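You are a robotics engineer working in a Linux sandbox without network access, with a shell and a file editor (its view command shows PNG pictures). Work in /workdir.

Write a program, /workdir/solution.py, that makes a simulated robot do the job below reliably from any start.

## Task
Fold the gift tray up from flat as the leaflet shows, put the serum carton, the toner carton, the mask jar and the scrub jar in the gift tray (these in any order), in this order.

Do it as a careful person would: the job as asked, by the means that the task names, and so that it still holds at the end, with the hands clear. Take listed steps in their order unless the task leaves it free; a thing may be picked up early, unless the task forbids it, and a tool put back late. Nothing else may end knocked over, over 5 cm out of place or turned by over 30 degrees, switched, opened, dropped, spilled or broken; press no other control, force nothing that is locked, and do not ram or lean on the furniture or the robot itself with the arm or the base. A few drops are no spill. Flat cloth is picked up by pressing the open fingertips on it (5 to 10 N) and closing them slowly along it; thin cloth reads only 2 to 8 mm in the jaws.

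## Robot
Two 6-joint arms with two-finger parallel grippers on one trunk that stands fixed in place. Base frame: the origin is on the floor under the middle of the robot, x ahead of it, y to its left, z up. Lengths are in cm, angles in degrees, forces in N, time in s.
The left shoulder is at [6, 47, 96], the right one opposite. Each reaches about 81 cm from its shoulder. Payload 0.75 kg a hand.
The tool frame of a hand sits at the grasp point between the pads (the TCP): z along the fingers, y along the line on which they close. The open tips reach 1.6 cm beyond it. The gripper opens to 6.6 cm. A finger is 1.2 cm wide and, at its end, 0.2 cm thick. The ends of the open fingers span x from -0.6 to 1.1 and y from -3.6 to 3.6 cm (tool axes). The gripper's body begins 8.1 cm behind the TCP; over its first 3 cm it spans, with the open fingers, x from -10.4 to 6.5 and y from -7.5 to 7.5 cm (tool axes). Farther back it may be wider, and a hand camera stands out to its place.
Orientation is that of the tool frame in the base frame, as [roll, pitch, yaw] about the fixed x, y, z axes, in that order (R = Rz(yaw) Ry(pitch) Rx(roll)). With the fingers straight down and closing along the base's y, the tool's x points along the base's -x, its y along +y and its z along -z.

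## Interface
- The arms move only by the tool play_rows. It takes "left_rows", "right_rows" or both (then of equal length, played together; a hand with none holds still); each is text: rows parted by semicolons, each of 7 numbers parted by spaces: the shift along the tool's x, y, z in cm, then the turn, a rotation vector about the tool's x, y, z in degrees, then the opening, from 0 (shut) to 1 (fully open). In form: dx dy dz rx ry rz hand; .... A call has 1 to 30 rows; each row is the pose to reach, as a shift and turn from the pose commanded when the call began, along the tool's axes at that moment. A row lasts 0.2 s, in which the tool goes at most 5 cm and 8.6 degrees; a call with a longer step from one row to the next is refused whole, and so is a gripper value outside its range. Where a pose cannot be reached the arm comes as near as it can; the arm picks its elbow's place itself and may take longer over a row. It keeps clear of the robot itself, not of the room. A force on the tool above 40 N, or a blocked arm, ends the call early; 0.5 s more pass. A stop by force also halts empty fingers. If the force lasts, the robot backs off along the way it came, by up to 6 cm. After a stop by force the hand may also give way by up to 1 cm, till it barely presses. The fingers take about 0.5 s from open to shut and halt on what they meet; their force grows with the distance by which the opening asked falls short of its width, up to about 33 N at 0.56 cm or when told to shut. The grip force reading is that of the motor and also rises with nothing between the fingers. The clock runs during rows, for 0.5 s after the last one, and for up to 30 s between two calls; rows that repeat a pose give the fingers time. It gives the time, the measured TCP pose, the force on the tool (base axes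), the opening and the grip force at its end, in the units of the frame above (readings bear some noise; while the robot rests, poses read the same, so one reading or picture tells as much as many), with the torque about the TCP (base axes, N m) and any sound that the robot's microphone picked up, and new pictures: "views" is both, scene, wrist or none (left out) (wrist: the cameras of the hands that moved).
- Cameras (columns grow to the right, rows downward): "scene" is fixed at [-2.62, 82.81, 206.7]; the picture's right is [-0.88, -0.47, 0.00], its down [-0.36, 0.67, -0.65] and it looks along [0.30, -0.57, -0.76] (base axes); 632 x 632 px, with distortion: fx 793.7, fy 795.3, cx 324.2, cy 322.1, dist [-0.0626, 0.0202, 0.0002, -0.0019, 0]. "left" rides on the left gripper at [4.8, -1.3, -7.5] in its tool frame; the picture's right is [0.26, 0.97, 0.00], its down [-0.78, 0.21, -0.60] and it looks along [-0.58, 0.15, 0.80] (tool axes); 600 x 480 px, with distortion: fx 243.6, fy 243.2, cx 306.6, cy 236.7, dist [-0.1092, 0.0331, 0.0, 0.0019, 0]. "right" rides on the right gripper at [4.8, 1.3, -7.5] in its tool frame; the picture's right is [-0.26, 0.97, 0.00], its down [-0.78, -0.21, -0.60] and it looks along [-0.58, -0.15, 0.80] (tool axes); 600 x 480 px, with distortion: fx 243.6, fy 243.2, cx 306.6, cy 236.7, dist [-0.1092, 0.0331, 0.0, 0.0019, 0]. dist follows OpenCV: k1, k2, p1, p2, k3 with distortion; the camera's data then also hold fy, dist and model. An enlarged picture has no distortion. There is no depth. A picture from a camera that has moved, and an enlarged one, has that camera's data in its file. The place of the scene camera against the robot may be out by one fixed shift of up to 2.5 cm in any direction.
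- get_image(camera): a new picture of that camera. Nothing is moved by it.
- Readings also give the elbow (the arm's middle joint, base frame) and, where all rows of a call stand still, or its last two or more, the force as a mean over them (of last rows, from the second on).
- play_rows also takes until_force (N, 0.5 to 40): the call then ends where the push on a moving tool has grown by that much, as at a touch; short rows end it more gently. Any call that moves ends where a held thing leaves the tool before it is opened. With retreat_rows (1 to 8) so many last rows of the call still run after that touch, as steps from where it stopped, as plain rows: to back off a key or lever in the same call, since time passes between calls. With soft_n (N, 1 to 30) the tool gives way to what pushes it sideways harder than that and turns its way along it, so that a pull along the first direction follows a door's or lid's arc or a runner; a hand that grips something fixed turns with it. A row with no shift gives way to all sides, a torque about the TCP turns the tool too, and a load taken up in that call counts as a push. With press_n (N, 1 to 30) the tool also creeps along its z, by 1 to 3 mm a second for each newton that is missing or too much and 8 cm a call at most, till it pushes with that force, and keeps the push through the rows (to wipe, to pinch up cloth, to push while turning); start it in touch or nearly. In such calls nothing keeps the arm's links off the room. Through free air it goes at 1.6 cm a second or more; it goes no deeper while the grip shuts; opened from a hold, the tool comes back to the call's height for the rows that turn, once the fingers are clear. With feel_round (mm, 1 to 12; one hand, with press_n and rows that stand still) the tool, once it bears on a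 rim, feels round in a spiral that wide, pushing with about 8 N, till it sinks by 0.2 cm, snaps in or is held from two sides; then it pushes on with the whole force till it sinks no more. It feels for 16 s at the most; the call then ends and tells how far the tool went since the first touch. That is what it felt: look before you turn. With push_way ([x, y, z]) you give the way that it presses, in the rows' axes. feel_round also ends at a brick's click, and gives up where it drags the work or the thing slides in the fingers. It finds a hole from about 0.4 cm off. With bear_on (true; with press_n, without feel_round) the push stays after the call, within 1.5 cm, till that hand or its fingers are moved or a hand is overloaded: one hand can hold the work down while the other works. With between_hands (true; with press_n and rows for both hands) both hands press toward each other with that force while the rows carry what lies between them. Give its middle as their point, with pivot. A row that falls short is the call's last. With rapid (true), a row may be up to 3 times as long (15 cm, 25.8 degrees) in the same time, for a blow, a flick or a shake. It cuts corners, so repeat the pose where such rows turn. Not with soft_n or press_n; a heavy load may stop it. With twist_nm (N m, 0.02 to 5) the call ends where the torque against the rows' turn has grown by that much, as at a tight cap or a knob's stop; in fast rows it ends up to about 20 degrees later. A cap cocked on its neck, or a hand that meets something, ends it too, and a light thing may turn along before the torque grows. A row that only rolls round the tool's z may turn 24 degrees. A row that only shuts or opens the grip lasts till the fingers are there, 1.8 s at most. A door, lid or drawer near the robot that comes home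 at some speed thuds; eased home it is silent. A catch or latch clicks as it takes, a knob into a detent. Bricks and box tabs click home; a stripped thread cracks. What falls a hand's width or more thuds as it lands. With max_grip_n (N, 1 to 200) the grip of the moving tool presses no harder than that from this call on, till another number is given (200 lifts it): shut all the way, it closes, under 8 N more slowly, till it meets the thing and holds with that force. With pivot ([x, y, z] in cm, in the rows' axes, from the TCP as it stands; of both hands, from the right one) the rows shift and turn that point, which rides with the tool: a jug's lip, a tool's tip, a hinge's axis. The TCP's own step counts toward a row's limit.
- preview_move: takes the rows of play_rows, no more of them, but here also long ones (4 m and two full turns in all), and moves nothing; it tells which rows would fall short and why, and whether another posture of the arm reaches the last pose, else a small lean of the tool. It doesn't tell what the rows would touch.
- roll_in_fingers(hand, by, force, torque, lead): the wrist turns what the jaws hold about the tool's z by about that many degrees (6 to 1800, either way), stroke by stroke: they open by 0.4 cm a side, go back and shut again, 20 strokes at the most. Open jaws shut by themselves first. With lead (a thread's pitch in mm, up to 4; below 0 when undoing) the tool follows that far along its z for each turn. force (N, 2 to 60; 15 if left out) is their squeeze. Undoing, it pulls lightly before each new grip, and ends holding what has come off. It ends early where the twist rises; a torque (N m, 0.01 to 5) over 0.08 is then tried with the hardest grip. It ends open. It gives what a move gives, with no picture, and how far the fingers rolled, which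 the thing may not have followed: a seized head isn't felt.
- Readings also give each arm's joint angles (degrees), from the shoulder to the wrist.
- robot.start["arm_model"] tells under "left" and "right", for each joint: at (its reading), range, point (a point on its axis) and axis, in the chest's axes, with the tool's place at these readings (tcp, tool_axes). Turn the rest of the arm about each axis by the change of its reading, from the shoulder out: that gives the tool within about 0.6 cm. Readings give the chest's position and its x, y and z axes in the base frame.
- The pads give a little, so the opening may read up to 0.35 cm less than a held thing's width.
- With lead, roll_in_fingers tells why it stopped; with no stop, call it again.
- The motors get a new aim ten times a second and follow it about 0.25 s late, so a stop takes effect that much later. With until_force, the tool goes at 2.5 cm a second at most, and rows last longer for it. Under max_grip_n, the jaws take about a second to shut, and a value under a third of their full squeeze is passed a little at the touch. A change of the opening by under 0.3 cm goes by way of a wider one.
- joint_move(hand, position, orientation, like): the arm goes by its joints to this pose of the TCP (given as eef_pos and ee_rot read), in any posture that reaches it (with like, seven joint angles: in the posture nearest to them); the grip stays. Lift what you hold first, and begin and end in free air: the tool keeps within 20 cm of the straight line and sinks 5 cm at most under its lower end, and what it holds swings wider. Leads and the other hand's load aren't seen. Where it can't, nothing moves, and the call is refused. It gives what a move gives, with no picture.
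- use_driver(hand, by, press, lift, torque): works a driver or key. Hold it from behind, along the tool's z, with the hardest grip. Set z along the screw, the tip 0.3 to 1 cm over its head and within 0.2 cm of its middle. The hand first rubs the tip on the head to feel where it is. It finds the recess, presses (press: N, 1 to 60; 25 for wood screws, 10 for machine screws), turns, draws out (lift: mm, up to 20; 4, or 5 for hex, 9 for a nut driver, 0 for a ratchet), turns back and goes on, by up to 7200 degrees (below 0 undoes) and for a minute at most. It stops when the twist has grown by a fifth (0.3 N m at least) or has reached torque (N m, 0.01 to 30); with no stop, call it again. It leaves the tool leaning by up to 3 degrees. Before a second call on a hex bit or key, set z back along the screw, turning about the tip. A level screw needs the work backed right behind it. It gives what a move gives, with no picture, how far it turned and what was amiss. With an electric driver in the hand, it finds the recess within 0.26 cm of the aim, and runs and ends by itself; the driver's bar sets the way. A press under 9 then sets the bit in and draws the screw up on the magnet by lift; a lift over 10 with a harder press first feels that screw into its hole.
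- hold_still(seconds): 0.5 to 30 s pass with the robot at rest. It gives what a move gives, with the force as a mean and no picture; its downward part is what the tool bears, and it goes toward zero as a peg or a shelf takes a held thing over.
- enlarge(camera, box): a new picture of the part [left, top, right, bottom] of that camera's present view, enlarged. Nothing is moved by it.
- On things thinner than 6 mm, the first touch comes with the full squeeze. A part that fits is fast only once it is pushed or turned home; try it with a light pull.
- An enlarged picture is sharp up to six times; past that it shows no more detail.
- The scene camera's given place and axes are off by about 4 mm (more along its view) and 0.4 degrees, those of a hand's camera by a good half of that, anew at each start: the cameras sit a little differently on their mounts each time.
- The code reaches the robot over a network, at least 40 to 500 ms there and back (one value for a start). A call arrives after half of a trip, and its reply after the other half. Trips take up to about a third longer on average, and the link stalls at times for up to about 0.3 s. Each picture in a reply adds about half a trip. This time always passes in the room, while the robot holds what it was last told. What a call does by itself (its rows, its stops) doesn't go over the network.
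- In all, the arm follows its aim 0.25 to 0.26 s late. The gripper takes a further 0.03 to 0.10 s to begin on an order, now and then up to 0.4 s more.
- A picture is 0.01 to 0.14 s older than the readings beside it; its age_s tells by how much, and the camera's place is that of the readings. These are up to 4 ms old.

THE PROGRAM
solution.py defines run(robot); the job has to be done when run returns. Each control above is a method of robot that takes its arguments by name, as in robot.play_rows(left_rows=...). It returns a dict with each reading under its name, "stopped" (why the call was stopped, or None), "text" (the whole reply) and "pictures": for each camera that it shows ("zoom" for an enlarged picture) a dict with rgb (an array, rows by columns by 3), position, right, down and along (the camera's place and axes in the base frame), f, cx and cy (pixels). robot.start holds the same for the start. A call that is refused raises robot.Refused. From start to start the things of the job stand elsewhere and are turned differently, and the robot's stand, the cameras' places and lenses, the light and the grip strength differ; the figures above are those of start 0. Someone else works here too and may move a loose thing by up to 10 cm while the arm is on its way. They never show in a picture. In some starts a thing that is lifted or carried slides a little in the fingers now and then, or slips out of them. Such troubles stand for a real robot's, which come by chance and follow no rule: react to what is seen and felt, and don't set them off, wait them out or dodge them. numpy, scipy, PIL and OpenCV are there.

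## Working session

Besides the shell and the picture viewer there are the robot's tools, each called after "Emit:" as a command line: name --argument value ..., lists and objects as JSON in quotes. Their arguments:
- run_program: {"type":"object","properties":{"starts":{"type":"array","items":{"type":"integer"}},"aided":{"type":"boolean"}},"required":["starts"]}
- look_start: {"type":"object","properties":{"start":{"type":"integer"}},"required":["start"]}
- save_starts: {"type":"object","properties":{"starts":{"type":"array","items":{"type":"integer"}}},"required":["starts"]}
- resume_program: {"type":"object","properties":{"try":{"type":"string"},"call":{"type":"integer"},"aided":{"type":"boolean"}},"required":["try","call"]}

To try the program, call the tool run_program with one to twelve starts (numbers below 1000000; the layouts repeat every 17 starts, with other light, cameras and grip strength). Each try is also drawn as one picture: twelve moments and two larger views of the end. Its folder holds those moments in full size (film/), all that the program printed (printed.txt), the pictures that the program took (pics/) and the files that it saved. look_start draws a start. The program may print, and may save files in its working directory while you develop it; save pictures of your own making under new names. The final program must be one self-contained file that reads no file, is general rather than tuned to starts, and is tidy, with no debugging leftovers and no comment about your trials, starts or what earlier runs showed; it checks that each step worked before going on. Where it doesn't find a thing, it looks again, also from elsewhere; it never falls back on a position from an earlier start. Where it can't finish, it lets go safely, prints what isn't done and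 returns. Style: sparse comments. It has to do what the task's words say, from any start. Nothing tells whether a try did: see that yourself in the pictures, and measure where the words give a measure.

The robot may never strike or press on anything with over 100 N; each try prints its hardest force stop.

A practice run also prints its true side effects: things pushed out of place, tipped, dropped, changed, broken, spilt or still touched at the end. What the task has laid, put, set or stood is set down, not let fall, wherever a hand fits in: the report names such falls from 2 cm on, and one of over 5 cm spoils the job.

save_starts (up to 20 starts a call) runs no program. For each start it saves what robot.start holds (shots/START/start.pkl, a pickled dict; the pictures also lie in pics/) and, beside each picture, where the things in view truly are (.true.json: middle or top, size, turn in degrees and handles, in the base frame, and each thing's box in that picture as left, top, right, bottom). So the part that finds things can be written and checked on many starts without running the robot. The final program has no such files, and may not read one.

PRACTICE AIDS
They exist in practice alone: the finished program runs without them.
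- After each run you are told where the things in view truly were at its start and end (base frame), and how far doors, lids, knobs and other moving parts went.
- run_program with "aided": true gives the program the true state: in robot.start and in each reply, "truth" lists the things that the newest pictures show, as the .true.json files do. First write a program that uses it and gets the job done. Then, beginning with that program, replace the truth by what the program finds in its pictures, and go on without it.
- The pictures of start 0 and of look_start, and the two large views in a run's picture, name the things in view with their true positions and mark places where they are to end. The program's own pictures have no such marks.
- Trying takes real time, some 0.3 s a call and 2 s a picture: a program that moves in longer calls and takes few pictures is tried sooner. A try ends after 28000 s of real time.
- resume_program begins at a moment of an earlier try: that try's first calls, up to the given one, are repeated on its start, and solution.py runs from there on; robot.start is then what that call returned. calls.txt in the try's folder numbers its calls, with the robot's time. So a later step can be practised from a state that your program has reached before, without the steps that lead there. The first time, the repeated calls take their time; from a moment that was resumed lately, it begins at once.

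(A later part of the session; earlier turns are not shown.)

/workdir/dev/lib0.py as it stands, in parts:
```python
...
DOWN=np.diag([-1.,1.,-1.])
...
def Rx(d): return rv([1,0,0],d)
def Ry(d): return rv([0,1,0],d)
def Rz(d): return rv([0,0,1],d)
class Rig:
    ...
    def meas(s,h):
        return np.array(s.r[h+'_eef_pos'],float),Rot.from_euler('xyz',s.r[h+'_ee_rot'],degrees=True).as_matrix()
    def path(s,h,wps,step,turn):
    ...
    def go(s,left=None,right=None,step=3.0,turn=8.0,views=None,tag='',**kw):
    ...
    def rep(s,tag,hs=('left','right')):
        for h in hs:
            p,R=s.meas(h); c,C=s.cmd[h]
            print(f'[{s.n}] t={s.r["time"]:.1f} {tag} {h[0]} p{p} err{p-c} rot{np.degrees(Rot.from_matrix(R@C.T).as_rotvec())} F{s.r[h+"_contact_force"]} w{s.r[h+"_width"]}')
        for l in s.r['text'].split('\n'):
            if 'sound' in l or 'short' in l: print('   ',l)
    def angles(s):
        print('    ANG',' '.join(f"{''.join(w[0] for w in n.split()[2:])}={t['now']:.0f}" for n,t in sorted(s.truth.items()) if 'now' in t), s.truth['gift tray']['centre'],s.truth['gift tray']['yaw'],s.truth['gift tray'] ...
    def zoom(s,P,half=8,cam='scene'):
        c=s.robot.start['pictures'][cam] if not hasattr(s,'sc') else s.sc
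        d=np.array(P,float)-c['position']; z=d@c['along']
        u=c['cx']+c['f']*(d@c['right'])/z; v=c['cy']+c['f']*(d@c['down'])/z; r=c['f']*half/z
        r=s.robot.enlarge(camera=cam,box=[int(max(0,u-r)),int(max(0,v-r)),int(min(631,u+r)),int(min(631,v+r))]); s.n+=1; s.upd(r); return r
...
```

Emit:
run_program --starts '[1,7]'

```text
start 1: the program ran to its end; ended at 90 s after 63 calls; force stops 0; side effects: none; picture: runs/005_start1/film.png
truly, at the start (base frame, cm): gift tray middle [45.1, 3.4, 74.9], turned -89.0 degrees; serum carton middle [58.5, 36.5, 76.5], turned -46.0 degrees; gift tray inside top [45.5, 3.4, 75.1], turned -89.0 degrees; toner carton middle [59.5, -27.9, 76.5], turned -76.0 degrees; mask jar middle [46.7, 41.1, 76.4], turned -160.0 degrees; scrub jar middle [34.1, -22.1, 76.8], turned 171.0 degrees; gift tray left inner wall middle [44.7, 24.3, 74.9], turned to -0.0 degrees (shut 90.0, open 0.0); gift tray left wall top middle [44.8, 21.5, 74.9], turned to -0.0 degrees (shut 90.0, open 0.0); gift tray left outer wall middle [44.8, 18.6, 74.9], turned to 0.0 degrees (shut 90.0, open 0.0); gift tray left front ear middle [35.2, 18.7, 74.9], turned to 0.0 degrees (shut 90.0, open 0.0); gift tray left back ear middle [54.4, 19.0, 74.9], turned to 0.0 degrees (shut 90.0, open 0.0); gift tray right front ear middle [35.8, -12.2, 74.9], turned to 0.0 degrees (shut 90.0, open 0.0); gift tray front wall middle [35.4, 3.2, 74.9], turned to 0.0 degrees (shut 90.0, open 0.0); blue work board middle [47.1, 3.5, 74.4], turned -89.0 degrees; gift tray right outer wall middle [45.3, -11.7, 74.9], turned to 0.0 degrees (shut 90.0, open 0.0); gift tray back wall middle [54.8, 3.6, 74.9], turned to -0.0 degrees (shut 90.0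, open 0.0)
truly, at the end (base frame, cm): gift tray middle [45.1, 3.4, 74.9], turned -89.0 degrees; serum carton middle [58.5, 36.5, 76.5], turned -46.0 degrees; gift tray inside top [45.5, 3.4, 75.1], turned -89.0 degrees; toner carton middle [59.5, -27.9, 76.5], turned -76.0 degrees; mask jar middle [46.7, 41.1, 76.4], turned -160.0 degrees; scrub jar middle [34.1, -22.1, 76.8], turned 171.0 degrees; gift tray left back ear middle [54.4, 19.0, 74.9], turned to 0.0 degrees (shut 90.0, open 0.0); gift tray right inner wall middle [45.5, -17.4, 74.9], turned to 0.0 degrees (shut 90.0, open 0.0); gift tray right wall top middle [45.4, -14.6, 74.9], turned to 0.0 degrees (shut 90.0, open 0.0); gift tray right outer wall middle [45.3, -11.7, 74.9], turned to 0.0 degrees (shut 90.0, open 0.0); gift tray left outer wall middle [44.8, 18.6, 74.9], turned to 0.0 degrees (shut 90.0, open 0.0); gift tray left wall top middle [44.8, 21.5, 74.9], turned to -0.0 degrees (shut 90.0, open 0.0); gift tray right back ear middle [54.9, -11.8, 74.9], turned to 0.0 degrees (shut 90.0, open 0.0); gift tray left inner wall middle [44.7, 24.3, 74.9], turned to -0.0 degrees (shut 90.0, open 0.0); gift tray right front ear middle [35.8, -12.2, 74.9], turned to 0.0 degrees (shut 90.0, open 0.0); gift tray back wall middle [54.8, 3.6, 74.9], turned to -0.0 degrees (shut 90.0, open 0.0)
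truly, parts that move: gift tray left inner wall turns from 90 (shut) to 0 (open) degrees: -0 at the start, -0 to -0 on the way, -0 at the end; gift tray left wall top turns from 90 (shut) to 0 (open) degrees: -0 at the start, -0 to -0 on the way, -0 at the end; gift tray left outer wall turns from 90 (shut) to 0 (open) degrees: 0 at the start, 0 to 0 on the way, 0 at the end; gift tray left front ear turns from 90 (shut) to 0 (open) degrees: 0 at the start, 0 to 0 on the way, 0 at the end; gift tray left back ear turns from 90 (shut) to 0 (open) degrees: 0 at the start, 0 to 0 on the way, 0 at the end; gift tray right front ear turns from 90 (shut) to 0 (open) degrees: 0 at the start, 0 to 0 on the way, 0 at the end; gift tray front wall turns from 90 (shut) to 0 (open) degrees: 0 at the start, 0 to 0 on the way, 0 at the end; gift tray right outer wall turns from 90 (shut) to 0 (open) degrees: 0 at the start, 0 to 0 on the way, 0 at the end

start 7: the program ran to its end; ended at 90 s after 63 calls; force stops 0; side effects: none; picture: runs/005_start7/film.png
truly, at the start (base frame, cm): gift tray middle [38.6, -2.1, 74.9], turned -90.0 degrees; serum carton middle [33.0, 35.6, 76.3], turned 27.0 degrees; gift tray inside top [39.0, -2.1, 75.1], turned -90.0 degrees; toner carton middle [47.7, -38.5, 76.5], turned -43.0 degrees; mask jar middle [48.2, 32.8, 76.8], turned -82.0 degrees; scrub jar middle [52.5, -24.9, 76.8], turned -165.0 degrees; gift tray right outer wall middle [38.7, -17.2, 74.9], turned to 0.0 degrees (shut 90.0, open 0.0); gift tray right wall top middle [38.7, -20.1, 74.9], turned to -0.0 degrees (shut 90.0, open 0.0); gift tray right inner wall middle [38.8, -22.9, 74.9], turned to 0.0 degrees (shut 90.0, open 0.0); gift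 tray right front ear middle [29.1, -17.6, 74.9], turned to 0.0 degrees (shut 90.0, open 0.0); gift tray right back ear middle [48.3, -17.4, 74.9], turned to 0.0 degrees (shut 90.0, open 0.0); gift tray left front ear middle [28.9, 13.3, 74.9], turned to 0.0 degrees (shut 90.0, open 0.0); gift tray left outer wall middle [38.5, 13.1, 74.9], turned to 0.0 degrees (shut 90.0, open 0.0); gift tray left wall top middle [38.4, 16.0, 74.9], turned to -0.0 degrees (shut 90.0, open 0.0); blue work board middle [40.6, -2.1, 74.4], turned -90.0 degrees; gift tray left inner wall middle [38.4, 18.8, 74.9], turned to -0.0 degrees (shut 90.0, open 0.0)
truly, at the end (base frame, cm): gift tray middle [38.6, -2.1, 74.9], turned -90.0 degrees; serum carton middle [33.0, 35.6, 76.3], turned 27.0 degrees; gift tray inside top [39.0, -2.1, 75.1], turned -90.0 degrees; toner carton middle [47.7, -38.5, 76.5], turned -43.0 degrees; mask jar middle [48.2, 32.8, 76.8], turned -82.0 degrees; scrub jar middle [52.5, -24.9, 76.8], turned -165.0 degrees; gift tray right back ear middle [48.3, -17.4, 74.9], turned to 0.0 degrees (shut 90.0, open 0.0); gift tray left back ear middle [48.1, 13.4, 74.9], turned to 0.0 degrees (shut 90.0, open 0.0); gift tray right wall top middle [38.7, -20.1, 74.9], turned to -0.0 degrees (shut 90.0, open 0.0); gift tray right outer wall middle [38.7, -17.2, 74.9], turned to 0.0 degrees (shut 90.0, open 0.0); gift tray right inner wall middle [38.8, -22.9, 74.9], turned to 0.0 degrees (shut 90.0, open 0.0); leaflet middle [73.9, 21.0, 87.3], turned -90.0 degrees; gift tray left inner wall middle [38.4, 18.8, 74.9], turned to -0.0 degrees (shut 90.0, open 0.0); gift tray left wall top middle [38.4, 16.0, 74.9], turned to -0.0 degrees (shut 90.0, open 0.0); gift tray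 left outer wall middle [38.5, 13.1, 74.9], turned to 0.0 degrees (shut 90.0, open 0.0); gift tray back wall middle [48.3, -2.0, 74.9], turned to -0.0 degrees (shut 90.0, open 0.0)
truly, parts that move: gift tray right outer wall turns from 90 (shut) to 0 (open) degrees: 0 at the start, 0 to 0 on the way, 0 at the end; gift tray right wall top turns from 90 (shut) to 0 (open) degrees: -0 at the start, -0 to -0 on the way, -0 at the end; gift tray right inner wall turns from 90 (shut) to 0 (open) degrees: 0 at the start, 0 to 0 on the way, 0 at the end; gift tray right front ear turns from 90 (shut) to 0 (open) degrees: 0 at the start, 0 to 0 on the way, 0 at the end; gift tray right back ear turns from 90 (shut) to 0 (open) degrees: 0 at the start, 0 to 0 on the way, 0 at the end; gift tray left front ear turns from 90 (shut) to 0 (open) degrees: 0 at the start, 0 to 0 on the way, 0 at the end; gift tray left outer wall turns from 90 (shut) to 0 (open) degrees: 0 at the start, 0 to 0 on the way, 0 at the end; gift tray left wall top turns from 90 (shut) to 0 (open) degrees: -0 at the start, -0 to -0 on the way, -0 at the end
```

```bash
cd /workdir; ls runs/*/ | tail -22
```

```text
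film.png
pics
printed.txt
solution.py

runs/005_start1/:
arm.pkl
calls.txt
film
film.png
pics
printed.txt
solution.py

runs/005_start7/:
arm.pkl
calls.txt
film
film.png
pics
printed.txt
solution.py
```

```bash
cd /workdir; cat > dev/arm.py <<'E'
import numpy as np,pickle
from scipy.spatial.transform import Rotation as Rot
np.set_printoptions(precision=2, suppress=True, linewidth=200)
I=[0,1,3,4,5,6]
def fk(m,q):
    R=np.eye(3); t=np.zeros(3); A=[];P=[]
    for k,i in enumerate(I):
        a=R@np.array(m['axis'][i]); a/=np.linalg.norm(a); p=R@np.array(m['point'][i])+t
        A.append(a);P.append(p)
        Q=Rot.from_rotvec(a*np.radians(q[k]-m['at'][i])).as_matrix()
        R=Q@R; t=Q@(t-p)+p
    x=R@np.array(m['tcp'])+t; M=R@np.array(m['tool_axes']).T
    J=np.array([np.r_[np.cross(a,x-p),a] for a,p in zip(A,P)]).T
    return x+[0,0,96],M,J
if __name__=='__main__':
  for run in ('005_start1','005_start7'):
    M,L=pickle.load(open(f'runs/{run}/arm.pkl','rb'))
    for h in('left','right'):
        D=[];T=[];Q=[];E=[]
        for c,r in L:
            q=np.array(r[h+'_joint angles'])[I]; x,R,J=fk(M[h],q)
            p=np.array(r[h+'_eef_pos']); Rm=Rot.from_euler('xyz',r[h+'_ee_rot'],degrees=True).as_matrix()
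            E.append(np.r_[x-p,np.degrees(Rot.from_matrix(R@Rm.T).as_rotvec())])
            e=np.r_[c[h][0]-p,Rot.from_matrix(c[h][1]@Rm.T).as_rotvec()]
            dq=np.degrees(np.linalg.solve(J,e)); D.append(dq)
            T.append(J.T@np.r_[np.array(r[h+'_contact_force'])/100,r[h+'_torque']]); Q.append(q)
        D=np.array(D);T=np.array(T);Q=np.array(Q);E=np.array(E)
        print(run,h,'fk err',np.abs(E).max(0))
        mv=np.diff(Q,axis=0)
        for k in range(6):
            a=np.polyfit(np.radians(D[:,k]),-T[:,k],1)
            up=D[1:,k][mv[:,k]>0.35];dn=D[1:,k][mv[:,k]<-0.35]
            print(k,'kp %.1f off %.2f res %.2f'%(a[0],a[1],np.std(-T[:,k]-np.polyval(a,np.radians(D[:,k])))),'up %.2f+-%.2f dn %.2f+-%.2f'%(np.median(up),up.std(),np.median(dn),dn.std()))
        if run=='005_start1' and h=='right':
            for i in range(1,28): print(mv[i-1],D[i],T[i])
E
python3 dev/arm.py
```

```text
005_start1 left fk err [0.05 0.07 0.09 0.12 0.11 0.11]
0 kp 37.8 off 0.08 res 0.35 up 0.21+-0.08 dn -0.21+-0.09
1 kp 3.2 off -0.23 res 0.62 up 0.30+-0.45 dn -1.07+-0.23
2 kp 98.8 off -0.01 res 1.27 up 0.56+-0.25 dn -0.28+-0.40
3 kp -0.2 off 0.01 res 0.16 up 0.39+-0.21 dn 0.12+-0.19
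4 kp 13.5 off 0.49 res 1.06 up -0.10+-0.33 dn -0.25+-0.37
5 kp 7.2 off 0.00 res 0.05 up 0.20+-0.25 dn -0.28+-0.21
005_start1 right fk err [0.05 0.07 0.06 0.09 0.14 0.1 ]
0 kp 4.2 off -0.12 res 0.57 up 3.98+-1.84 dn 2.19+-1.40
1 kp 0.7 off -0.31 res 0.64 up 0.64+-15.00 dn -0.10+-1.56
2 kp -0.1 off 0.05 res 1.61 up -1.79+-8.36 dn -2.41+-24.62
3 kp 0.8 off 0.12 res 0.19 up -10.70+-5.22 dn -4.68+-5.16
4 kp 0.2 off 0.18 res 1.20 up 0.26+-11.63 dn 0.02+-5.37
5 kp 0.0 off 0.00 res 0.05 up 10.30+-6.73 dn 6.58+-5.61
[ 0.   0.   2.6  1.8 -0.6 -2.3] [ 0.09 -0.72  0.65 -0.39 -0.43  0.18] [-0.52 -0.26 -1.76  0.26 -0.95  0.02]
[ 0.   5.  -7.5 -1.1  6.9 -0.5] [ 0.07  0.15 -0.25 -0.79 -0.05  0.37] [ 0.64  0.3   1.82 -0.13  0.97  0.09]
[ 0.   0.   0.1  0.  -0.7  0. ] [ 0.43 -1.    0.96 -0.37 -0.51  0.39] [-0.86  0.2  -1.29  0.05 -0.95  0.01]
[ 0.6  0.  -0.8 -1.   0.7  1.4] [ 0.48  0.09 -0.69 -0.7   0.04  0.83] [-0.06  0.37  1.22 -0.39  0.58 -0.04]
[ 2.   0.  -1.1 -0.3 -1.1  3. ] [ 0.35  0.43 -0.69 -0.65  0.02  0.97] [ 0.11  0.2   1.58 -0.4   0.96 -0.05]
[ 1.6  1.4 -1.8 -0.6  0.6  1.4] [ 0.43  0.43 -0.64 -0.7   0.08  0.67] [ 0.36  0.29  1.85 -0.39  1.01 -0.03]
[ 0.   0.1 -0.1 -0.1  0.   0. ] [ 0.4   0.32 -0.49 -0.58 -0.02  0.68] [ 0.44  0.66  2.22 -0.45  1.1  -0.01]
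[ 0.   0.  -0.3 -0.1  0.9  0. ] [-0.05  0.36 -0.64 -0.4   0.01  0.11] [ 0.5   0.22  1.85 -0.29  1.05  0.05]
[ -5.6  -3.2  10.7   0.3 -22.9  43.2] [-0.14 -0.75  0.23 -1.28 -0.18  1.54] [-0.41  0.3  -1.58  0.12 -1.08 -0.06]
[-0.1  0.  -2.2 -3.9  0.8  3.2] [-0.26  0.27 -0.05 -0.66 -0.54  0.43] [ 0.73  0.5   1.73 -0.04  0.99 -0.01]
[-2.6  0.   3.1  6.7 -1.9 -7.7] [-0.26 -0.52  0.08 -0.88 -0.01  0.2 ] [-0.21  0.23 -1.24  0.14 -0.82 -0.  ]
[ 0.   0.   0.  -0.7  0.2  1.9] [ 0.33 -0.11 -0.69 -1.46 -0.1   1.19] [ 0.25  0.59  1.08 -0.14  0.4  -0.01]
[ 0.1  0.  -0.2 -0.7  0.2  1.5] [-0.05 -0.82 -0.24 -0.73 -0.4   0.51] [ 0.26  1.13  1.06 -0.16  0.21  0.01]
[ 0.2 -2.   1.1 -0.8 -1.5  2.3] [ 0.27 -0.61  0.1  -1.16 -0.22  0.91] [-0.81  0.45 -1.6   0.02 -1.17 -0.04]
[ 0.  -0.1 -2.7 -3.1  3.5  3.8] [ 0.16 -0.39 -0.87 -0.77  0.01  0.61] [-0.4   1.35  0.85 -0.43 -0.14 -0.09]
[ 0.   0.  -0.2 -0.1  0.2  0.1] [ 0.14 -0.36 -0.69 -0.69 -0.2   0.54] [-0.2   1.25  0.74 -0.23 -0.17 -0.  ]
[ 0.   0.  -0.2 -0.6 -0.4  0.9] [ 0.07 -0.16 -0.44 -0.91 -0.61  0.83] [ 0.18  0.43  0.95 -0.13  0.44 -0.05]
[  6.4  49.1 -88.3  -9.5  47.7   8.8] [ 0.37  1.16 -2.24 -0.53  0.74  0.31] [ 0.79  0.88  1.99  0.08  2.36 -0.02]
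[ 3.8  3.1 -8.3 -2.1  2.2  5.8] [  0.91   4.91 -10.54  -1.37   4.57   2.59] [ 0.83  0.55  1.13  0.2   1.54 -0.07]
[ 0.3  2.1 -4.2 -1.7  2.7  1.4] [   2.49   50.58 -102.23   -1.91   51.49   17.97] [-0.16 -0.43  0.02  0.04  0.47 -0.07]
[ 0.  -0.2  3.  -0.1 -1.6  0.1] [  2.02  18.91 -41.16  -3.95  22.18   9.72] [-0.08  0.83 -0.17 -0.05 -1.07 -0.02]
[ 0.  -0.1 -1.3  0.3  1.1  0.2] [  2.03  26.56 -54.89  -3.53  28.4   11.68] [ 0.23  0.23  0.25  0.02  0.25 -0.02]
[-0.5 -6.2 13.2 -0.2 -7.2 -0.9] [  2.19   3.44 -10.02  -5.18   6.73   6.05] [-0.54 -1.11 -2.7   0.1  -3.07  0.06]
[ 0.  -2.1  5.6  0.1 -3.9 -0.8] [ 2.27  2.6  -7.9  -4.93  5.48  5.5 ] [-0.94 -1.52 -3.12 -0.08 -3.05  0.06]
[ 0.  -0.2  0.5  0.  -0.3  0. ] [ 2.26  2.63 -8.12 -4.94  5.7   5.47] [-0.95 -0.42 -2.36 -0.15 -2.77  0.1 ]
[ 0.1 -0.3  0.6  0.  -0.4 -0.5] [ 2.53  3.17 -9.2  -5.06  6.38  6.13] [-1.04 -0.82 -2.55 -0.12 -2.73  0.03]
[  3.7 -37.6  72.6  -7.7 -56.8  -0.8] [  3.71   0.2   -3.49 -13.23   4.64  14.75] [-0.66  0.13 -1.77 -0.08 -1.05  0.03]
005_start7 left fk err [0.04 0.07 0.07 0.1  0.14 0.13]
0 kp 20.9 off 0.08 res 0.36 up 0.30+-0.11 dn -0.15+-0.10
1 kp 5.3 off -0.12 res 0.70 up 0.47+-0.23 dn -1.09+-0.31
2 kp 152.9 off 0.57 res 0.99 up 0.32+-0.25 dn -0.78+-0.28
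3 kp 6.3 off 0.06 res 0.17 up -0.36+-0.23 dn -0.64+-0.18
4 kp -25.2 off 0.54 res 1.10 up 0.14+-0.21 dn -0.13+-0.24
5 kp 4.4 off -0.03 res 0.04 up 0.49+-0.27 dn -0.02+-0.33
005_start7 right fk err [0.07 0.07 0.08 0.1  0.14 0.12]
0 kp 1.9 off -0.02 res 0.51 up 6.46+-2.98 dn 3.29+-2.25
1 kp -0.1 off -0.34 res 0.62 up 0.20+-130.86 dn -0.76+-8.59
2 kp 0.0 off 0.10 res 1.60 up -0.44+-15.34 dn -0.92+-201.57
3 kp 0.4 off 0.10 res 0.21 up -13.93+-5.86 dn -5.07+-6.19
4 kp -0.0 off 0.23 res 1.15 up 0.50+-97.99 dn 0.29+-8.52
5 kp 0.0 off 0.01 res 0.06 up 13.98+-26.41 dn 7.70+-6.82
```

```bash
cd /workdir; cat >> dev/lib0.py <<'E'
    def sync(s,h,p,R):
        s.r=s.robot.joint_move(hand=h,position=[float(x) for x in p],orientation=[float(x) for x in Rot.from_matrix(R).as_euler('xyz',degrees=True)]); s.n+=1
        s.cmd[h]=(np.array(p,float),R); s.rep('sync',[h])
E
cat > dev/e3.py <<'E'
def run(robot):
    g=Rig(robot); rng=np.random.default_rng(0); L=[]
    print(robot.preview_move(right_rows='0 0 0 0 0 0 1;0 0 1 0 0 0 1;-50 0 0 0 0 0 1'))
    g.sync('left',[35,25,95],DOWN); print(g.r['text']); g.sync('right',[35,-25,95],DOWN)
    g.rep=lambda *a:None
    for k in range(8):
        P={h:np.array([rng.uniform(32,50),s*rng.uniform(12,25),rng.uniform(84,86)]) for h,s in(('left',1),('right',-1))}
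        R={h:Ry(rng.uniform(-30,0))@Rx(-s*rng.uniform(15,45))@Rz(s*rng.uniform(-90,90))@DOWN for h,s in(('left',1),('right',-1))}
        for j in range(9):
            sc=[0,2,2,2,2,1,1,0,0.3][j]
            Q={h:P[h]+rng.normal(size=3)*sc*0.6 for h in P}
            for h in P:
                R[h]=Rot.from_rotvec(rng.normal(size=3)*sc*0.02).as_matrix()@R[h]
            if j==7: Q=last
            last=Q
            r=g.go(left=[(Q['left'],R['left'],0.5)]+[(None,)]*(j%3*2),right=[(Q['right'],R['right'],0.5)],step=1.5 if j else 4)
            L.append(({h:g.cmd[h] for h in P},{k:v for k,v in r.items() if k not in('pictures','truth')}))
    pickle.dump((robot.start['arm_model'],L),open('arm.pkl','wb'))
E
./mk dev/lib0.py dev/e3.py
```

```text
(no output)
```

Emit:
run_program --starts '[7]'

```text
start 7: the program ran to its end; ended at 124 s after 75 calls; force stops 0; side effects: none; picture: runs/006_start7/film.png
truly, at the start (base frame, cm): gift tray middle [38.6, -2.1, 74.9], turned -90.0 degrees; serum carton middle [33.0, 35.6, 76.3], turned 27.0 degrees; gift tray inside top [39.0, -2.1, 75.1], turned -90.0 degrees; toner carton middle [47.7, -38.5, 76.5], turned -43.0 degrees; mask jar middle [48.2, 32.8, 76.8], turned -82.0 degrees; scrub jar middle [52.5, -24.9, 76.8], turned -165.0 degrees; gift tray right outer wall middle [38.7, -17.2, 74.9], turned to 0.0 degrees (shut 90.0, open 0.0); gift tray right wall top middle [38.7, -20.1, 74.9], turned to -0.0 degrees (shut 90.0, open 0.0); gift tray right inner wall middle [38.8, -22.9, 74.9], turned to 0.0 degrees (shut 90.0, open 0.0); gift tray right front ear middle [29.1, -17.6, 74.9], turned to 0.0 degrees (shut 90.0, open 0.0); gift tray right back ear middle [48.3, -17.4, 74.9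], turned to 0.0 degrees (shut 90.0, open 0.0); gift tray left front ear middle [28.9, 13.3, 74.9], turned to 0.0 degrees (shut 90.0, open 0.0); gift tray left outer wall middle [38.5, 13.1, 74.9], turned to 0.0 degrees (shut 90.0, open 0.0); gift tray left wall top middle [38.4, 16.0, 74.9], turned to -0.0 degrees (shut 90.0, open 0.0); blue work board middle [40.6, -2.1, 74.4], turned -90.0 degrees; gift tray left inner wall middle [38.4, 18.8, 74.9], turned to -0.0 degrees (shut 90.0, open 0.0)
truly, at the end (base frame, cm): gift tray middle [38.6, -2.1, 74.9], turned -90.0 degrees; serum carton middle [33.0, 35.6, 76.3], turned 27.0 degrees; gift tray inside top [39.0, -2.1, 75.1], turned -90.0 degrees; toner carton middle [47.7, -38.5, 76.5], turned -43.0 degrees; mask jar middle [48.2, 32.8, 76.8], turned -82.0 degrees; scrub jar middle [52.5, -24.9, 76.8], turned -165.0 degrees; gift tray right outer wall middle [38.7, -17.2, 74.9], turned to 0.0 degrees (shut 90.0, open 0.0); gift tray right wall top middle [38.7, -20.1, 74.9], turned to -0.0 degrees (shut 90.0, open 0.0); gift tray left outer wall middle [38.5, 13.1, 74.9], turned to 0.0 degrees (shut 90.0, open 0.0); gift tray left wall top middle [38.4, 16.0, 74.9], turned to -0.0 degrees (shut 90.0, open 0.0); gift tray left inner wall middle [38.4, 18.8, 74.9], turned to -0.0 degrees (shut 90.0, open 0.0); gift tray right inner wall middle [38.8, -22.9, 74.9], turned to 0.0 degrees (shut 90.0, open 0.0); gift tray left front ear middle [28.9, 13.3, 74.9], turned to 0.0 degrees (shut 90.0, open 0.0); gift tray right back ear middle [48.3, -17.4, 74.9], turned to 0.0 degrees (shut 90.0, open 0.0); gift tray right front ear middle [29.1, -17.6, 74.9], turned to 0.0 degrees (shut 90.0, open 0.0); gift tray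 left back ear middle [48.1, 13.4, 74.9], turned to 0.0 degrees (shut 90.0, open 0.0)
truly, parts that move: gift tray right outer wall turns from 90 (shut) to 0 (open) degrees: 0 at the start, 0 to 0 on the way, 0 at the end; gift tray right wall top turns from 90 (shut) to 0 (open) degrees: -0 at the start, -0 to -0 on the way, -0 at the end; gift tray right inner wall turns from 90 (shut) to 0 (open) degrees: 0 at the start, 0 to 0 on the way, 0 at the end; gift tray right front ear turns from 90 (shut) to 0 (open) degrees: 0 at the start, 0 to 0 on the way, 0 at the end; gift tray right back ear turns from 90 (shut) to 0 (open) degrees: 0 at the start, 0 to 0 on the way, 0 at the end; gift tray left front ear turns from 90 (shut) to 0 (open) degrees: 0 at the start, 0 to 0 on the way, 0 at the end; gift tray left outer wall turns from 90 (shut) to 0 (open) degrees: 0 at the start, 0 to 0 on the way, 0 at the end; gift tray left wall top turns from 90 (shut) to 0 (open) degrees: -0 at the start, -0 to -0 on the way, -0 at the end
{'stopped': None, 'text': 'right hand would fall short: row 3 (row 3: the arm is stretched; short by 33.6 cm and 0.0 degrees; no clear posture reaches the last pose from here)', 'right hand would fall short': 'row 3 (row 3: the arm is stretched; short by 33.6 cm and 0.0 degrees; no clear posture reaches the last pose from here)', 'pictures': {}}
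[1] t=1.7 sync l p[34.91 24.92 94.12] err[-0.09 -0.08 -0.88] rot[ 1.    1.2  -0.01] F[5.3, -2.5, -0.2] w6.6
time: 1.7
left_eef_pos: [34.91, 24.92, 94.12]
left_ee_rot: [179.0, -1.2, 180.0]
left_contact_force: [5.3, -2.5, -0.2]
left_torque: [0.07, 0.06, 0.05]
left_width: 6.6
left_grasp_force: 0.2
left_joint angles: [37.5, 6.0, 0.0, 105.8, -0.1, 69.8, 37.5]
left_elbow: [13.23, 41.26, 125.3]
right_eef_pos: [37.54, -18.08, 98.95]
right_ee_rot: [-179.2, -1.0, -179.7]
right_contact_force: [0.9, 1.2, 1.7]
right_torque: [-0.08, 0.04, -0.02]
right_width: 6.61
right_grasp_force: 0.0
right_joint angles: [42.5, 15.1, 0.0, 83.5, 0.1, 82.7, 42.1]
right_elbow: [15.79, -37.63, 123.47]
chest position: [0.01, -0.01, 96.02]
chest axes: [[1.0, 0.0, 0.0], [0.0, 1.0, 0.0], [0.0, 0.0, 1.0]]
[2] t=3.0 sync r p[ 34.83 -24.86  94.15] err[-0.17  0.14 -0.85] rot[-1.    1.1   0.01] F[3.7, 4.1, 0.4] w6.61
```

```bash
cd /workdir; sed -i "s/('005_start1','005_start7')/('006_start7',)/; s/run=='005_start1' and/run and/" dev/arm.py; python3 dev/arm.py
```

```text
006_start7 left fk err [0.07 0.05 0.07 0.12 0.11 0.13]
0 kp 9.0 off 0.07 res 0.49 up -0.69+-0.58 dn -1.15+-0.58
1 kp 11.8 off 0.13 res 0.55 up -1.43+-0.80 dn -2.38+-0.64
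2 kp 14.6 off -0.50 res 1.36 up 2.65+-1.49 dn 1.92+-1.65
3 kp -0.5 off 0.01 res 0.17 up 0.66+-1.48 dn -0.37+-1.32
4 kp -3.0 off -0.16 res 0.75 up -2.31+-1.64 dn -3.03+-1.54
5 kp 0.1 off 0.00 res 0.04 up 0.28+-1.21 dn -0.76+-1.90
006_start7 right fk err [0.07 0.06 0.08 0.1  0.13 0.17]
0 kp -2.6 off 0.06 res 0.45 up 0.47+-0.96 dn 1.33+-0.98
1 kp 14.6 off -0.18 res 0.69 up 0.18+-0.81 dn -0.58+-0.81
2 kp 7.4 off 0.57 res 1.28 up -4.03+-2.72 dn -5.19+-2.42
3 kp 0.0 off 0.02 res 0.24 up -5.94+-12.84 dn -8.06+-25.43
4 kp 0.1 off 0.08 res 0.63 up 0.04+-2.89 dn -0.20+-2.36
5 kp 0.0 off -0.00 res 0.05 up 12.02+-25.15 dn 9.23+-13.76
[-0.8 -0.7  2.1  0.9  1.8 -1.8] [-0.26 -1.13  0.17  0.54  0.1  -0.71] [-0.67 -0.02 -1.71  0.4  -0.85  0.04]
[ -4.5   2.3  -8.4 -11.8   9.7   6.9] [-0.51 -0.23 -1.14 -0.05  0.71  0.45] [ 0.64  0.6   1.77 -0.47  0.59 -0.06]
[ 4.2 -2.   7.1 10.1 -6.8 -6.9] [ 0.18 -1.18  0.07  0.35  0.13 -0.36] [-0.58  0.03 -1.44  0.29 -0.67 -0.02]
[ 2.2  1.7 -3.  -7.5 -1.9  7. ] [ 0.19 -0.3  -0.87 -0.19  0.28  0.32] [ 0.42  0.15  1.58 -0.34  0.7  -0.02]
[-0.3 -1.8  0.2 -2.5  0.1  2.7] [-0.07 -1.29  0.12  0.26 -0.01  0.39] [-0.38  0.12 -1.51  0.3  -0.85 -0.03]
[-1.2  0.7 -3.2 -4.3  2.8  3. ] [ 0.   -0.4  -0.71  0.32 -0.04  0.1 ] [ 0.74  0.76  2.13 -0.4   0.81 -0.01]
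[-0.1  0.  -0.2 -0.1  0.1  0.2] [ 0.05 -0.37 -0.64  0.37 -0.04  0.05] [ 0.46  0.35  1.43 -0.35  0.55 -0.08]
[ 0.9  0.8  0.7  2.3 -1.7 -1.9] [ 0.27 -0.1   0.02  0.6   0.08 -0.54] [-0.65 -1.19 -1.16  0.22 -0.14  0.07]
[-3.3  3.   4.  25.5 -9.9 69.6] [ 0.26 -0.51  0.17  0.61 -0.2  -0.05] [-0.12 -0.34 -0.82  0.12 -0.07 -0.08]
[ 3.1 -1.   4.7  6.3 -3.9 -5. ] [ 0.12 -1.06  0.3   0.85 -0.15 -1.16] [-0.75  0.24 -1.37  0.3  -0.53  0.06]
[-7.8 -2.1  1.2 -2.6  7.  -3. ] [-0.68 -0.94 -0.    0.11  0.76 -0.66] [-0.13  0.62 -0.7   0.21 -0.51  0.04]
[ 5.7  1.6 -7.3 -9.  -5.7 19.1] [-0.05 -0.37 -0.73 -0.09  0.18 -0.01] [ 0.15  0.38  1.84 -0.41  0.42 -0.05]
[  0.9   1.2   3.1  15.7  -3.7 -12.5] [ 0.27 -0.33  0.27  0.97 -0.19 -1.02] [-0.01 -0.67 -0.69  0.08  0.16 -0.03]
[ 4.3  0.1  1.4  8.4 -4.  -3.9] [ 0.29 -0.82  0.22  0.51 -0.2  -0.68] [-0.14 -0.37 -1.11  0.24  0.06  0.09]
[-2.6 -1.3  0.7 -7.4  0.4  4.9] [-0.29 -1.4   0.04 -0.85  0.39  0.87] [-0.24  0.54 -1.16  0.14 -0.4  -0.05]
[ 0.   0.   0.  -0.1  0.1  0.1] [-0.26 -1.37 -0.   -0.77  0.32  0.9 ] [-0.35  0.9  -0.75  0.11 -0.53 -0.01]
[ 1.3 -1.3  0.  -1.4 -1.4  3.4] [ 0.38 -1.42  0.05 -0.41 -0.43  0.87] [-0.47  0.75 -0.55  0.05 -0.39 -0.03]
[  3.9  24.2 -49.3 -56.2  22.6  32.7] [ 0.47 -0.64 -0.96  0.07 -0.07  0.29] [ 0.25  0.44  1.69 -0.26  0.9  -0.05]
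[ 1.9  0.1  4.1 -1.6 -7.4  1.5] [ 0.35 -1.57 -0.01 -0.22 -0.31  0.57] [-0.47 -0.21 -1.83  0.15 -1.   -0.01]
[  5.   -0.3  -4.9 -16.7   6.1  20.3] [ 0.28 -2.02 -0.9   0.18 -0.03  0.22] [-0.2   2.03  1.63 -0.24  0.42 -0.07]
[-2.6 -3.5  4.1  0.3 -0.6 -0.2] [-0.06 -1.79 -0.08 -0.22 -0.12  0.2 ] [-0.11  0.33 -1.81  0.1  -1.2  -0.01]
[-4.5  0.  -0.3  1.9  1.6 -4.8] [-0.11 -0.54 -0.98  0.16 -0.03 -0.06] [ 0.44 -0.26  1.32  0.02  0.91  0.06]
[ 4.6  4.6 -6.1 -2.5 -0.4  7.4] [ 0.22 -0.78 -0.76 -0.15 -0.27  0.62] [ 0.4   0.18  2.05 -0.04  1.33 -0.  ]
[ 0.   0.   0.7  0.6 -0.6 -0.3] [-0.11 -2.34  0.42  0.4  -0.44 -0.65] [-0.12 -0.04 -2.22  0.17 -1.4   0.04]
[ 0.  -0.2  0.3  0.  -0.4  0. ] [-0.12 -2.19  0.14  0.51 -0.11 -0.75] [-0.35  0.55 -1.59  0.03 -1.15  0.02]
[ 0.8  0.   0.1 -0.2  0.   0.2] [ 0.06 -2.13  0.23  0.3  -0.29 -0.06] [-0.59  0.14 -1.63 -0.08 -1.11 -0.07]
[  3.5 -16.8  37.2  31.8 -35.8 -26.1] [ 0.31 -1.51  0.17 -1.23 -0.5   0.95] [-0.27  0.2  -1.89  0.09 -0.59  0.04]
```

```bash
cd /workdir; cat > /tmp/a.py <<'E'
import sys; sys.path.insert(0,'dev')
from arm import *
M,L=pickle.load(open('runs/006_start7/arm.pkl','rb'))
keys=set(L[0][1])
for i,(c,r) in enumerate(L):
    s=''
    for h in('left','right'):
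        p=np.array(r[h+'_eef_pos']); Rm=Rot.from_euler('xyz',r[h+'_ee_rot'],degrees=True).as_matrix()
        e=np.r_[c[h][0]-p,np.degrees(Rot.from_matrix(c[h][1]@Rm.T).as_rotvec())]
        s+=f"{np.round(e,1)} q5={r[h+'_joint angles'][5]:.0f} "
    ex=[l for l in r['text'].split('\n') if not any(l.startswith(k) for k in ('left_','right_','chest','time','left j','right j'))]
    if i%2==0 or ex: print(i,r['time'],s,ex)
E
python3 /tmp/a.py
```

```text
0 6.3 [ 0.5 -0.1  0.7 -0.7 -1.1  0.2] q5=31 [ 0.1  0.   0.2  0.4 -0.  -0.1] q5=38  []
2 9.7 [ 0.2 -0.3  1.4 -1.  -1.2 -0. ] q5=31 [ 0.7  0.1  0.7  0.7 -0.5 -0.4] q5=49  []
4 12.8 [ 0.7 -0.6  2.1 -1.5 -2.2 -0.1] q5=34 [ 0.4  0.4  0.5  0.5 -0.7  0.2] q5=41  []
6 15.8 [ 0.3  0.   0.9 -0.7 -0.7  0.3] q5=38 [ 0.5  0.3  0.6  0.6 -0.9 -0.3] q5=44  []
8 18.8 [ 0.4 -0.4  0.8 -0.7 -1.  -0.1] q5=37 [-0.1  0.2  0.1  0.4 -0.2  0.3] q5=42  []
10 23.4 [ 0.7 -0.5  1.5 -0.8 -1.8  0.1] q5=17 [ 0.1  0.1  0.6  0.4 -1.3  0.2] q5=28  []
12 26.6 [ 0.5 -0.1  1.6 -0.7 -1.5 -0.2] q5=17 [ 0.5  0.2  0.6  0.5 -0.9  0.1] q5=30  []
14 30.2 [ 0.5 -0.   1.5 -1.  -1.8  0.1] q5=14 [-0.   0.1  0.5  0.2 -0.9  0.3] q5=22  []
16 32.6 [ 0.5 -0.6  0.9 -0.9 -1.1 -0.3] q5=16 [ 0.2  0.   0.9  0.7 -0.8 -0.2] q5=22  []
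18 37.0 [ 0.4 -0.1  1.5 -1.2 -1.4  0.8] q5=26 [ 0.3  0.7  1.1  0.9 -1.3  0.2] q5=44  []
20 40.2 [ 0.6 -0.   0.5 -0.6 -0.9  0. ] q5=31 [ 0.6  0.8  2.4  1.9 -2.2 -0. ] q5=42  []
22 43.3 [ 0.7 -0.3  0.9 -0.7 -1.   0.1] q5=31 [ 0.6  0.3  1.   0.9 -1.3 -0.1] q5=43  []
24 46.1 [ 0.8 -0.2  0.9 -0.7 -1.   0.2] q5=29 [ 0.4  0.2  2.   1.5 -2.   0.2] q5=42  []
26 49.0 [ 0.7 -0.5  1.  -0.9 -1.2  0.2] q5=30 [ 0.3  0.3  1.9  1.4 -1.7 -0.1] q5=42  []
28 52.3 [ 0.5 -0.4  0.5 -0.7 -0.6 -0.2] q5=33 [-0.1  0.1  0.7  0.9 -1.5  0.4] q5=4  ["right hand out of reach, approached as far as the arm can: row 2 (row 2: the arm can't take that pose from this posture; short by 0.5 cm and 0.0 degrees)"]
29 54.0 [ 0.5  1.3  0.4  0.  -2.9  2.6] q5=31 [ 1.5  1.4  1.5 -2.   0.6 -2.1] q5=4  ["right hand out of reach, approached as far as the arm can: row 1 (row 1: the arm can't take that pose from this posture; short by 1.0 cm and 2.0 degrees)"]
30 55.3 [ 0.6  1.   0.3 -0.1 -2.6  2.4] q5=33 [ 1.8  1.7  1.6 -1.9  0.3 -2.1] q5=7  []
32 58.7 [ 0.2  1.4  0.1  0.3 -2.4  2.5] q5=32 [ 1.2  1.2  0.8 -2.7  1.2 -1.7] q5=11  []
34 61.1 [ 0.6  1.3  0.2 -0.  -2.5  2.9] q5=33 [ 1.6  1.2  1.6 -2.1  0.7 -2.4] q5=12  []
36 65.9 [ 0.7  1.   0.3  0.  -2.6  2.5] q5=42 [ 1.9  1.3  1.1 -2.   0.8 -2.6] q5=30  []
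38 69.3 [ 0.3  1.4  0.6 -0.3 -2.8  2.5] q5=42 [ 1.5  1.2  1.4 -2.1  0.4 -1.7] q5=34  []
40 71.9 [ 0.3  1.   0.6 -0.4 -2.9  2.3] q5=40 [ 1.9  1.3  1.3 -2.1  0.5 -2.5] q5=33  []
42 74.9 [ 0.9  1.4  0.4  0.2 -2.4  2.8] q5=45 [ 2.   1.2  1.5 -1.8  0.2 -2.3] q5=32  []
44 77.8 [ 0.3  1.3  0.4  0.  -2.8  2.1] q5=45 [ 1.4  1.3  1.4 -2.3  0.5 -1.9] q5=32  []
46 81.2 [ 0.5  1.5  0.8 -0.2 -2.7  2.5] q5=22 [ 1.2  1.3  1.6 -2.2  0.8 -2.1] q5=28  []
48 84.3 [ 0.2  1.2 -0.   0.5 -1.8  2.3] q5=16 [ 1.1  1.5  0.9 -2.9  1.4 -1.8] q5=24  []
50 87.7 [ 1.   1.4  0.3  0.1 -2.7  2.7] q5=18 [ 1.2  1.3  0.9 -2.8  1.3 -2.3] q5=28  []
52 90.4 [ 0.6  1.4  0.8 -0.2 -2.8  2.8] q5=18 [ 1.4  1.8  1.7 -2.1  0.5 -2.2] q5=27  []
54 95.8 [ 1.   1.8  0.9  0.1 -3.   2.2] q5=44 [ 2.   1.1  1.1 -2.2  0.1 -2. ] q5=46  []
56 99.6 [ 0.5  1.5  1.5 -0.5 -3.4  2.5] q5=42 [ 1.7  1.4  0.9 -2.3  0.5 -2.1] q5=53  []
58 102.7 [ 0.7  1.5  1.  -0.3 -2.9  2.1] q5=42 [ 1.6  0.9  1.4 -2.3 -0.1 -2.3] q5=48  []
60 105.7 [ 1.   1.7  0.9 -0.3 -3.1  2.8] q5=34 [ 2.   1.3  1.1 -2.2  0.1 -1.9] q5=50  []
62 108.7 [ 0.5  1.6  1.   0.  -2.8  2.2] q5=33 [ 1.7  1.4  1.1 -2.3  0.6 -2.1] q5=50  []
64 114.2 [ 0.6  1.   0.7 -0.3 -2.6  2.3] q5=35 [ 1.7  1.6  1.7 -1.9  0.2 -2.1] q5=26  []
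66 117.0 [ 1.   1.1  0.3 -0.1 -2.9  2.1] q5=33 [ 1.8  1.6  0.8 -2.4  0.8 -1.9] q5=26  []
68 120.2 [ 1.1  1.2  0.3 -0.1 -2.6  2.8] q5=38 [ 1.5  1.   0.5 -3.   1.1 -2.2] q5=25  []
70 122.6 [ 0.5  1.1  0.7 -0.3 -2.8  2.5] q5=37 [ 1.5  1.   0.6 -2.7  1.1 -2.4] q5=24  []
```

```bash
cd /workdir; cat >> dev/lib0.py <<'E'
def tipoff(side,g): return np.array([0.25,side*3.3*g,1.6])
def at(P,R,side=0,g=0): return (np.array(P,float)-R@tipoff(side,g),R,g)
def tip(g,h,side=0):
    p,R=g.meas(h); return p+R@tipoff(side,g.r[h+'_width']/6.6)
E
cat > dev/e4.py <<'E'
def run(robot):
    g=Rig(robot)
    T=g.truth['gift tray']; c=np.array([*T['centre'][:2],74.8]); Y=Rz(T['yaw']+90)
    W=lambda u,v,z: c+Y@np.array([u,v,z])
    RL=Y@Rz(90)@DOWN
    g.sync('left',W(0,14,15),RL); g.sync('right',W(-10,-10,15),Y@Rz(-90)@DOWN)
    g.go(left=[at(W(0,10,2),RL)]); g.go(left=[at(W(0,10,-2.5),RL)],step=1)
    for th in (45,25):
        RR=Y@Ry(-th)@Rz(-90)@DOWN
        def mv(u,z,**k):
            g.go(right=[at(W(u,-8,z),RR,-1,1)],**k); print('     tip',Y.T@(tip(g,'right',-1)-c)); g.angles()
        mv(-14.5,4)
        mv(-14.5,-0.7,step=1)
        mv(-12.5,-0.7,step=0.5); g.zoom(W(-11,-8,1),5)
        mv(-11,-0.7,step=0.5); g.zoom(W(-11,-8,1),5)
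        mv(-10,-0.7,step=0.5); g.zoom(W(-11,-8,1),5)
        mv(-10,1,step=0.5); g.zoom(W(-11,-8,1),5)
        mv(-9.5,2.5,step=0.5); g.zoom(W(-11,-8,1),5)
        mv(-14.5,2,step=1); g.zoom(W(-11,-8,1),5); g.angles()
E
./mk dev/lib0.py dev/e4.py
```

```text
(no output)
```

Emit:
run_program --starts '[1]' --aided true

```text
start 1: the program ran to its end; ended at 34 s after 32 calls; force stops 1, the hardest at 49 N; side effects: gift tray is still touched; picture: runs/007_start1/film.png
truly, at the start (base frame, cm): gift tray middle [45.1, 3.4, 74.9], turned -89.0 degrees; serum carton middle [58.5, 36.5, 76.5], turned -46.0 degrees; gift tray inside top [45.5, 3.4, 75.1], turned -89.0 degrees; toner carton middle [59.5, -27.9, 76.5], turned -76.0 degrees; mask jar middle [46.7, 41.1, 76.4], turned -160.0 degrees; scrub jar middle [34.1, -22.1, 76.8], turned 171.0 degrees; gift tray left inner wall middle [44.7, 24.3, 74.9], turned to -0.0 degrees (shut 90.0, open 0.0); gift tray left wall top middle [44.8, 21.5, 74.9], turned to -0.0 degrees (shut 90.0, open 0.0); gift tray left outer wall middle [44.8, 18.6, 74.9], turned to 0.0 degrees (shut 90.0, open 0.0); gift tray left front ear middle [35.2, 18.7, 74.9], turned to 0.0 degrees (shut 90.0, open 0.0); gift tray left back ear middle [54.4, 19.0, 74.9], turned to 0.0 degrees (shut 90.0, open 0.0); gift tray right front ear middle [35.8, -12.2, 74.9], turned to 0.0 degrees (shut 90.0, open 0.0); gift tray front wall middle [35.4, 3.2, 74.9], turned to 0.0 degrees (shut 90.0, open 0.0); blue work board middle [47.1, 3.5, 74.4], turned -89.0 degrees; gift tray right outer wall middle [45.3, -11.7, 74.9], turned to 0.0 degrees (shut 90.0, open 0.0); gift tray back wall middle [54.8, 3.6, 74.9],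 turned to -0.0 degrees (shut 90.0, open 0.0)
truly, at the end (base frame, cm): gift tray middle [45.2, 3.4, 74.9], turned -89.0 degrees; serum carton middle [58.5, 36.5, 76.5], turned -46.0 degrees; gift tray inside top [45.6, 3.4, 75.1], turned -89.0 degrees; toner carton middle [59.5, -27.9, 76.5], turned -76.0 degrees; mask jar middle [46.7, 41.1, 76.4], turned -160.0 degrees; scrub jar middle [34.1, -22.1, 76.8], turned 171.0 degrees; gift tray left outer wall middle [44.9, 18.5, 75.0], turned to 0.1 degrees (shut 90.0, open 0.0); gift tray left wall top middle [44.8, 21.4, 75.0], turned to -0.0 degrees (shut 90.0, open 0.0); gift tray left inner wall middle [44.8, 24.3, 75.0], turned to -0.0 degrees (shut 90.0, open 0.0); gift tray left front ear middle [35.3, 18.6, 75.0], turned to 0.0 degrees (shut 90.0, open 0.0); gift tray left back ear middle [54.5, 19.0, 75.0], turned to 0.0 degrees (shut 90.0, open 0.0); blue work board middle [47.1, 3.5, 74.4], turned -89.0 degrees; gift tray right front ear middle [35.8, -12.2, 75.0], turned to -0.0 degrees (shut 90.0, open 0.0); gift tray front wall middle [35.4, 3.2, 75.0], turned to 0.0 degrees (shut 90.0, open 0.0); gift tray back wall middle [54.9, 3.6, 75.0], turned to 0.0 degrees (shut 90.0, open 0.0); gift tray right outer wall middle [45.4, -11.8, 75.0], turned to 0.1 degrees (shut 90.0, open 0.0)
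truly, parts that move: gift tray left inner wall turns from 90 (shut) to 0 (open) degrees: -0 at the start, -0 to -0 on the way, -0 at the end; gift tray left wall top turns from 90 (shut) to 0 (open) degrees: -0 at the start, -0 to -0 on the way, -0 at the end; gift tray left outer wall turns from 90 (shut) to 0 (open) degrees: 0 at the start, 0 to 0.1 on the way, 0.1 at the end; gift tray left front ear turns from 90 (shut) to 0 (open) degrees: 0 at the start, 0 to 0 on the way, 0 at the end; gift tray left back ear turns from 90 (shut) to 0 (open) degrees: 0 at the start, 0 to 0 on the way, 0 at the end; gift tray right front ear turns from 90 (shut) to 0 (open) degrees: 0 at the start, 0 to 0 on the way, -0 at the end; gift tray front wall turns from 90 (shut) to 0 (open) degrees: 0 at the start, 0 to 0 on the way, 0 at the end; gift tray right outer wall turns from 90 (shut) to 0 (open) degrees: 0 at the start, 0 to 0.1 on the way, 0.1 at the end
 err[ 1.31 -0.81  3.16] rot[-2.62 18.73  0.94] F[-0.4, 0.1, -3.4] w6.62
     tip [-9.27 -8.99  6.22]
    ANG bw=0 fw=0 lbe=0 lfe=0 liw=-0 low=0 lwt=-0 rfe=-0 row=0 rwt=-0 [45.2, 3.4, 74.9] -89.0 0
[17] t=20.5  r p[33.82 -5.82 85.55] err[ 1.87 -0.74  5.29] rot[-1.98 18.25  0.85] F[2.7, 5.8, -2.4] w6.62
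     tip [-13.68  -8.89   7.83]
    ANG bw=0 fw=0 lbe=0 lfe=0 liw=-0 low=0 lwt=-0 rfe=-0 row=0 rwt=-0 [45.2, 3.4, 74.9] -89.0 0
    ANG bw=0 fw=0 lbe=0 lfe=0 liw=-0 low=0 lwt=-0 rfe=-0 row=0 rwt=-0 [45.2, 3.4, 74.9] -89.0 0
[19] t=22.1  r p[35.03 -5.9  87.38] err[ 1.97 -0.84  5.74] rot[-1.46 17.87  0.84] F[-4.5, -6.4, -0.5] w6.62
     tip [-13.32  -8.96  10.58]
    ANG bw=0 fw=0 lbe=0 lfe=0 liw=-0 low=0 lwt=-0 rfe=-0 row=0 rwt=-0 [45.2, 3.4, 74.9] -89.0 0
[20] t=23.8  r p[34.09 -5.65 83.4 ] err[ 1.03 -0.59  6.46] rot[-0.67 17.89  0.96] F[0.4, 0.5, 2.2] w6.62
     tip [-14.26  -8.67   6.6 ]
    ANG bw=0 fw=0 lbe=0 lfe=0 liw=-0 low=0 lwt=-0 rfe=-0 row=0 rwt=-0 [45.2, 3.4, 74.9] -89.0 0
[21] t=25.3  r p[35.27 -5.79 82.27] err[ 0.21 -0.76  5.33] rot[-1.38 18.17  0.95] F[-5.1, -5.3, 1.0] w6.62
     tip [-13.09  -8.86   5.49]
    ANG bw=0 fw=0 lbe=0 lfe=0 liw=-0 low=0 lwt=-0 rfe=-0 row=0 rwt=-0 [45.2, 3.4, 74.9] -89.0 0
[23] t=26.9  r p[36.74 -5.68 81.76] err[ 0.18 -0.68  4.82] rot[-1.38 18.17  0.95] F[-4.1, -5.7, 0.6] w6.62
     tip [-11.62  -8.77   4.98]
    ANG bw=0 fw=0 lbe=0 lfe=0 liw=-0 low=0 lwt=-0 rfe=-0 row=0 rwt=-0 [45.2, 3.4, 74.9] -89.0 0
[25] t=28.3  r p[37.93 -5.77 81.36] err[ 0.37 -0.79  4.42] rot[-1.37 18.27  0.85] F[-3.1, -4.9, 1.2] w6.62
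     tip [-10.43  -8.88   4.58]
    ANG bw=0 fw=0 lbe=0 lfe=0 liw=-0 low=0 lwt=-0 rfe=-0 row=0 rwt=-0 [45.2, 3.4, 74.9] -89.0 0
[27] t=30.0  r p[38.25 -5.87 82.19] err[ 0.69 -0.89  3.55] rot[-2.09 18.75  0.83] F[-2.3, -3.4, -1.5] w6.62
     tip [-10.13  -9.01   5.44]
    ANG bw=0 fw=0 lbe=0 lfe=0 liw=-0 low=0 lwt=-0 rfe=-0 row=0 rwt=-0 [45.2, 3.4, 74.9] -89.0 0
[29] t=31.8  r p[39.09 -5.85 83.42] err[ 1.03 -0.88  3.28] rot[-2.08 18.85  0.73] F[-1.9, -2.5, -1.3] w6.62
     tip [-9.29 -9.    6.67]
    ANG bw=0 fw=0 lbe=0 lfe=0 liw=-0 low=0 lwt=-0 rfe=-0 row=0 rwt=-0 [45.2, 3.4, 74.9] -89.0 0
[31] t=34.0  r p[34.88 -5.82 84.58] err[ 1.82 -0.76  4.94] rot[-1.98 18.65  0.75] F[5.2, 7.3, -1.2] w6.62
     tip [-13.5   -8.9    7.82]
    ANG bw=0 fw=0 lbe=0 lfe=0 liw=-0 low=0 lwt=-0 rfe=-0 row=0 rwt=-0 [45.2, 3.4, 74.9] -89.0 0
    ANG bw=0 fw=0 lbe=0 lfe=0 liw=-0 low=0 lwt=-0 rfe=-0 row=0 rwt=-0 [45.2, 3.4, 74.9] -89.0 0
```

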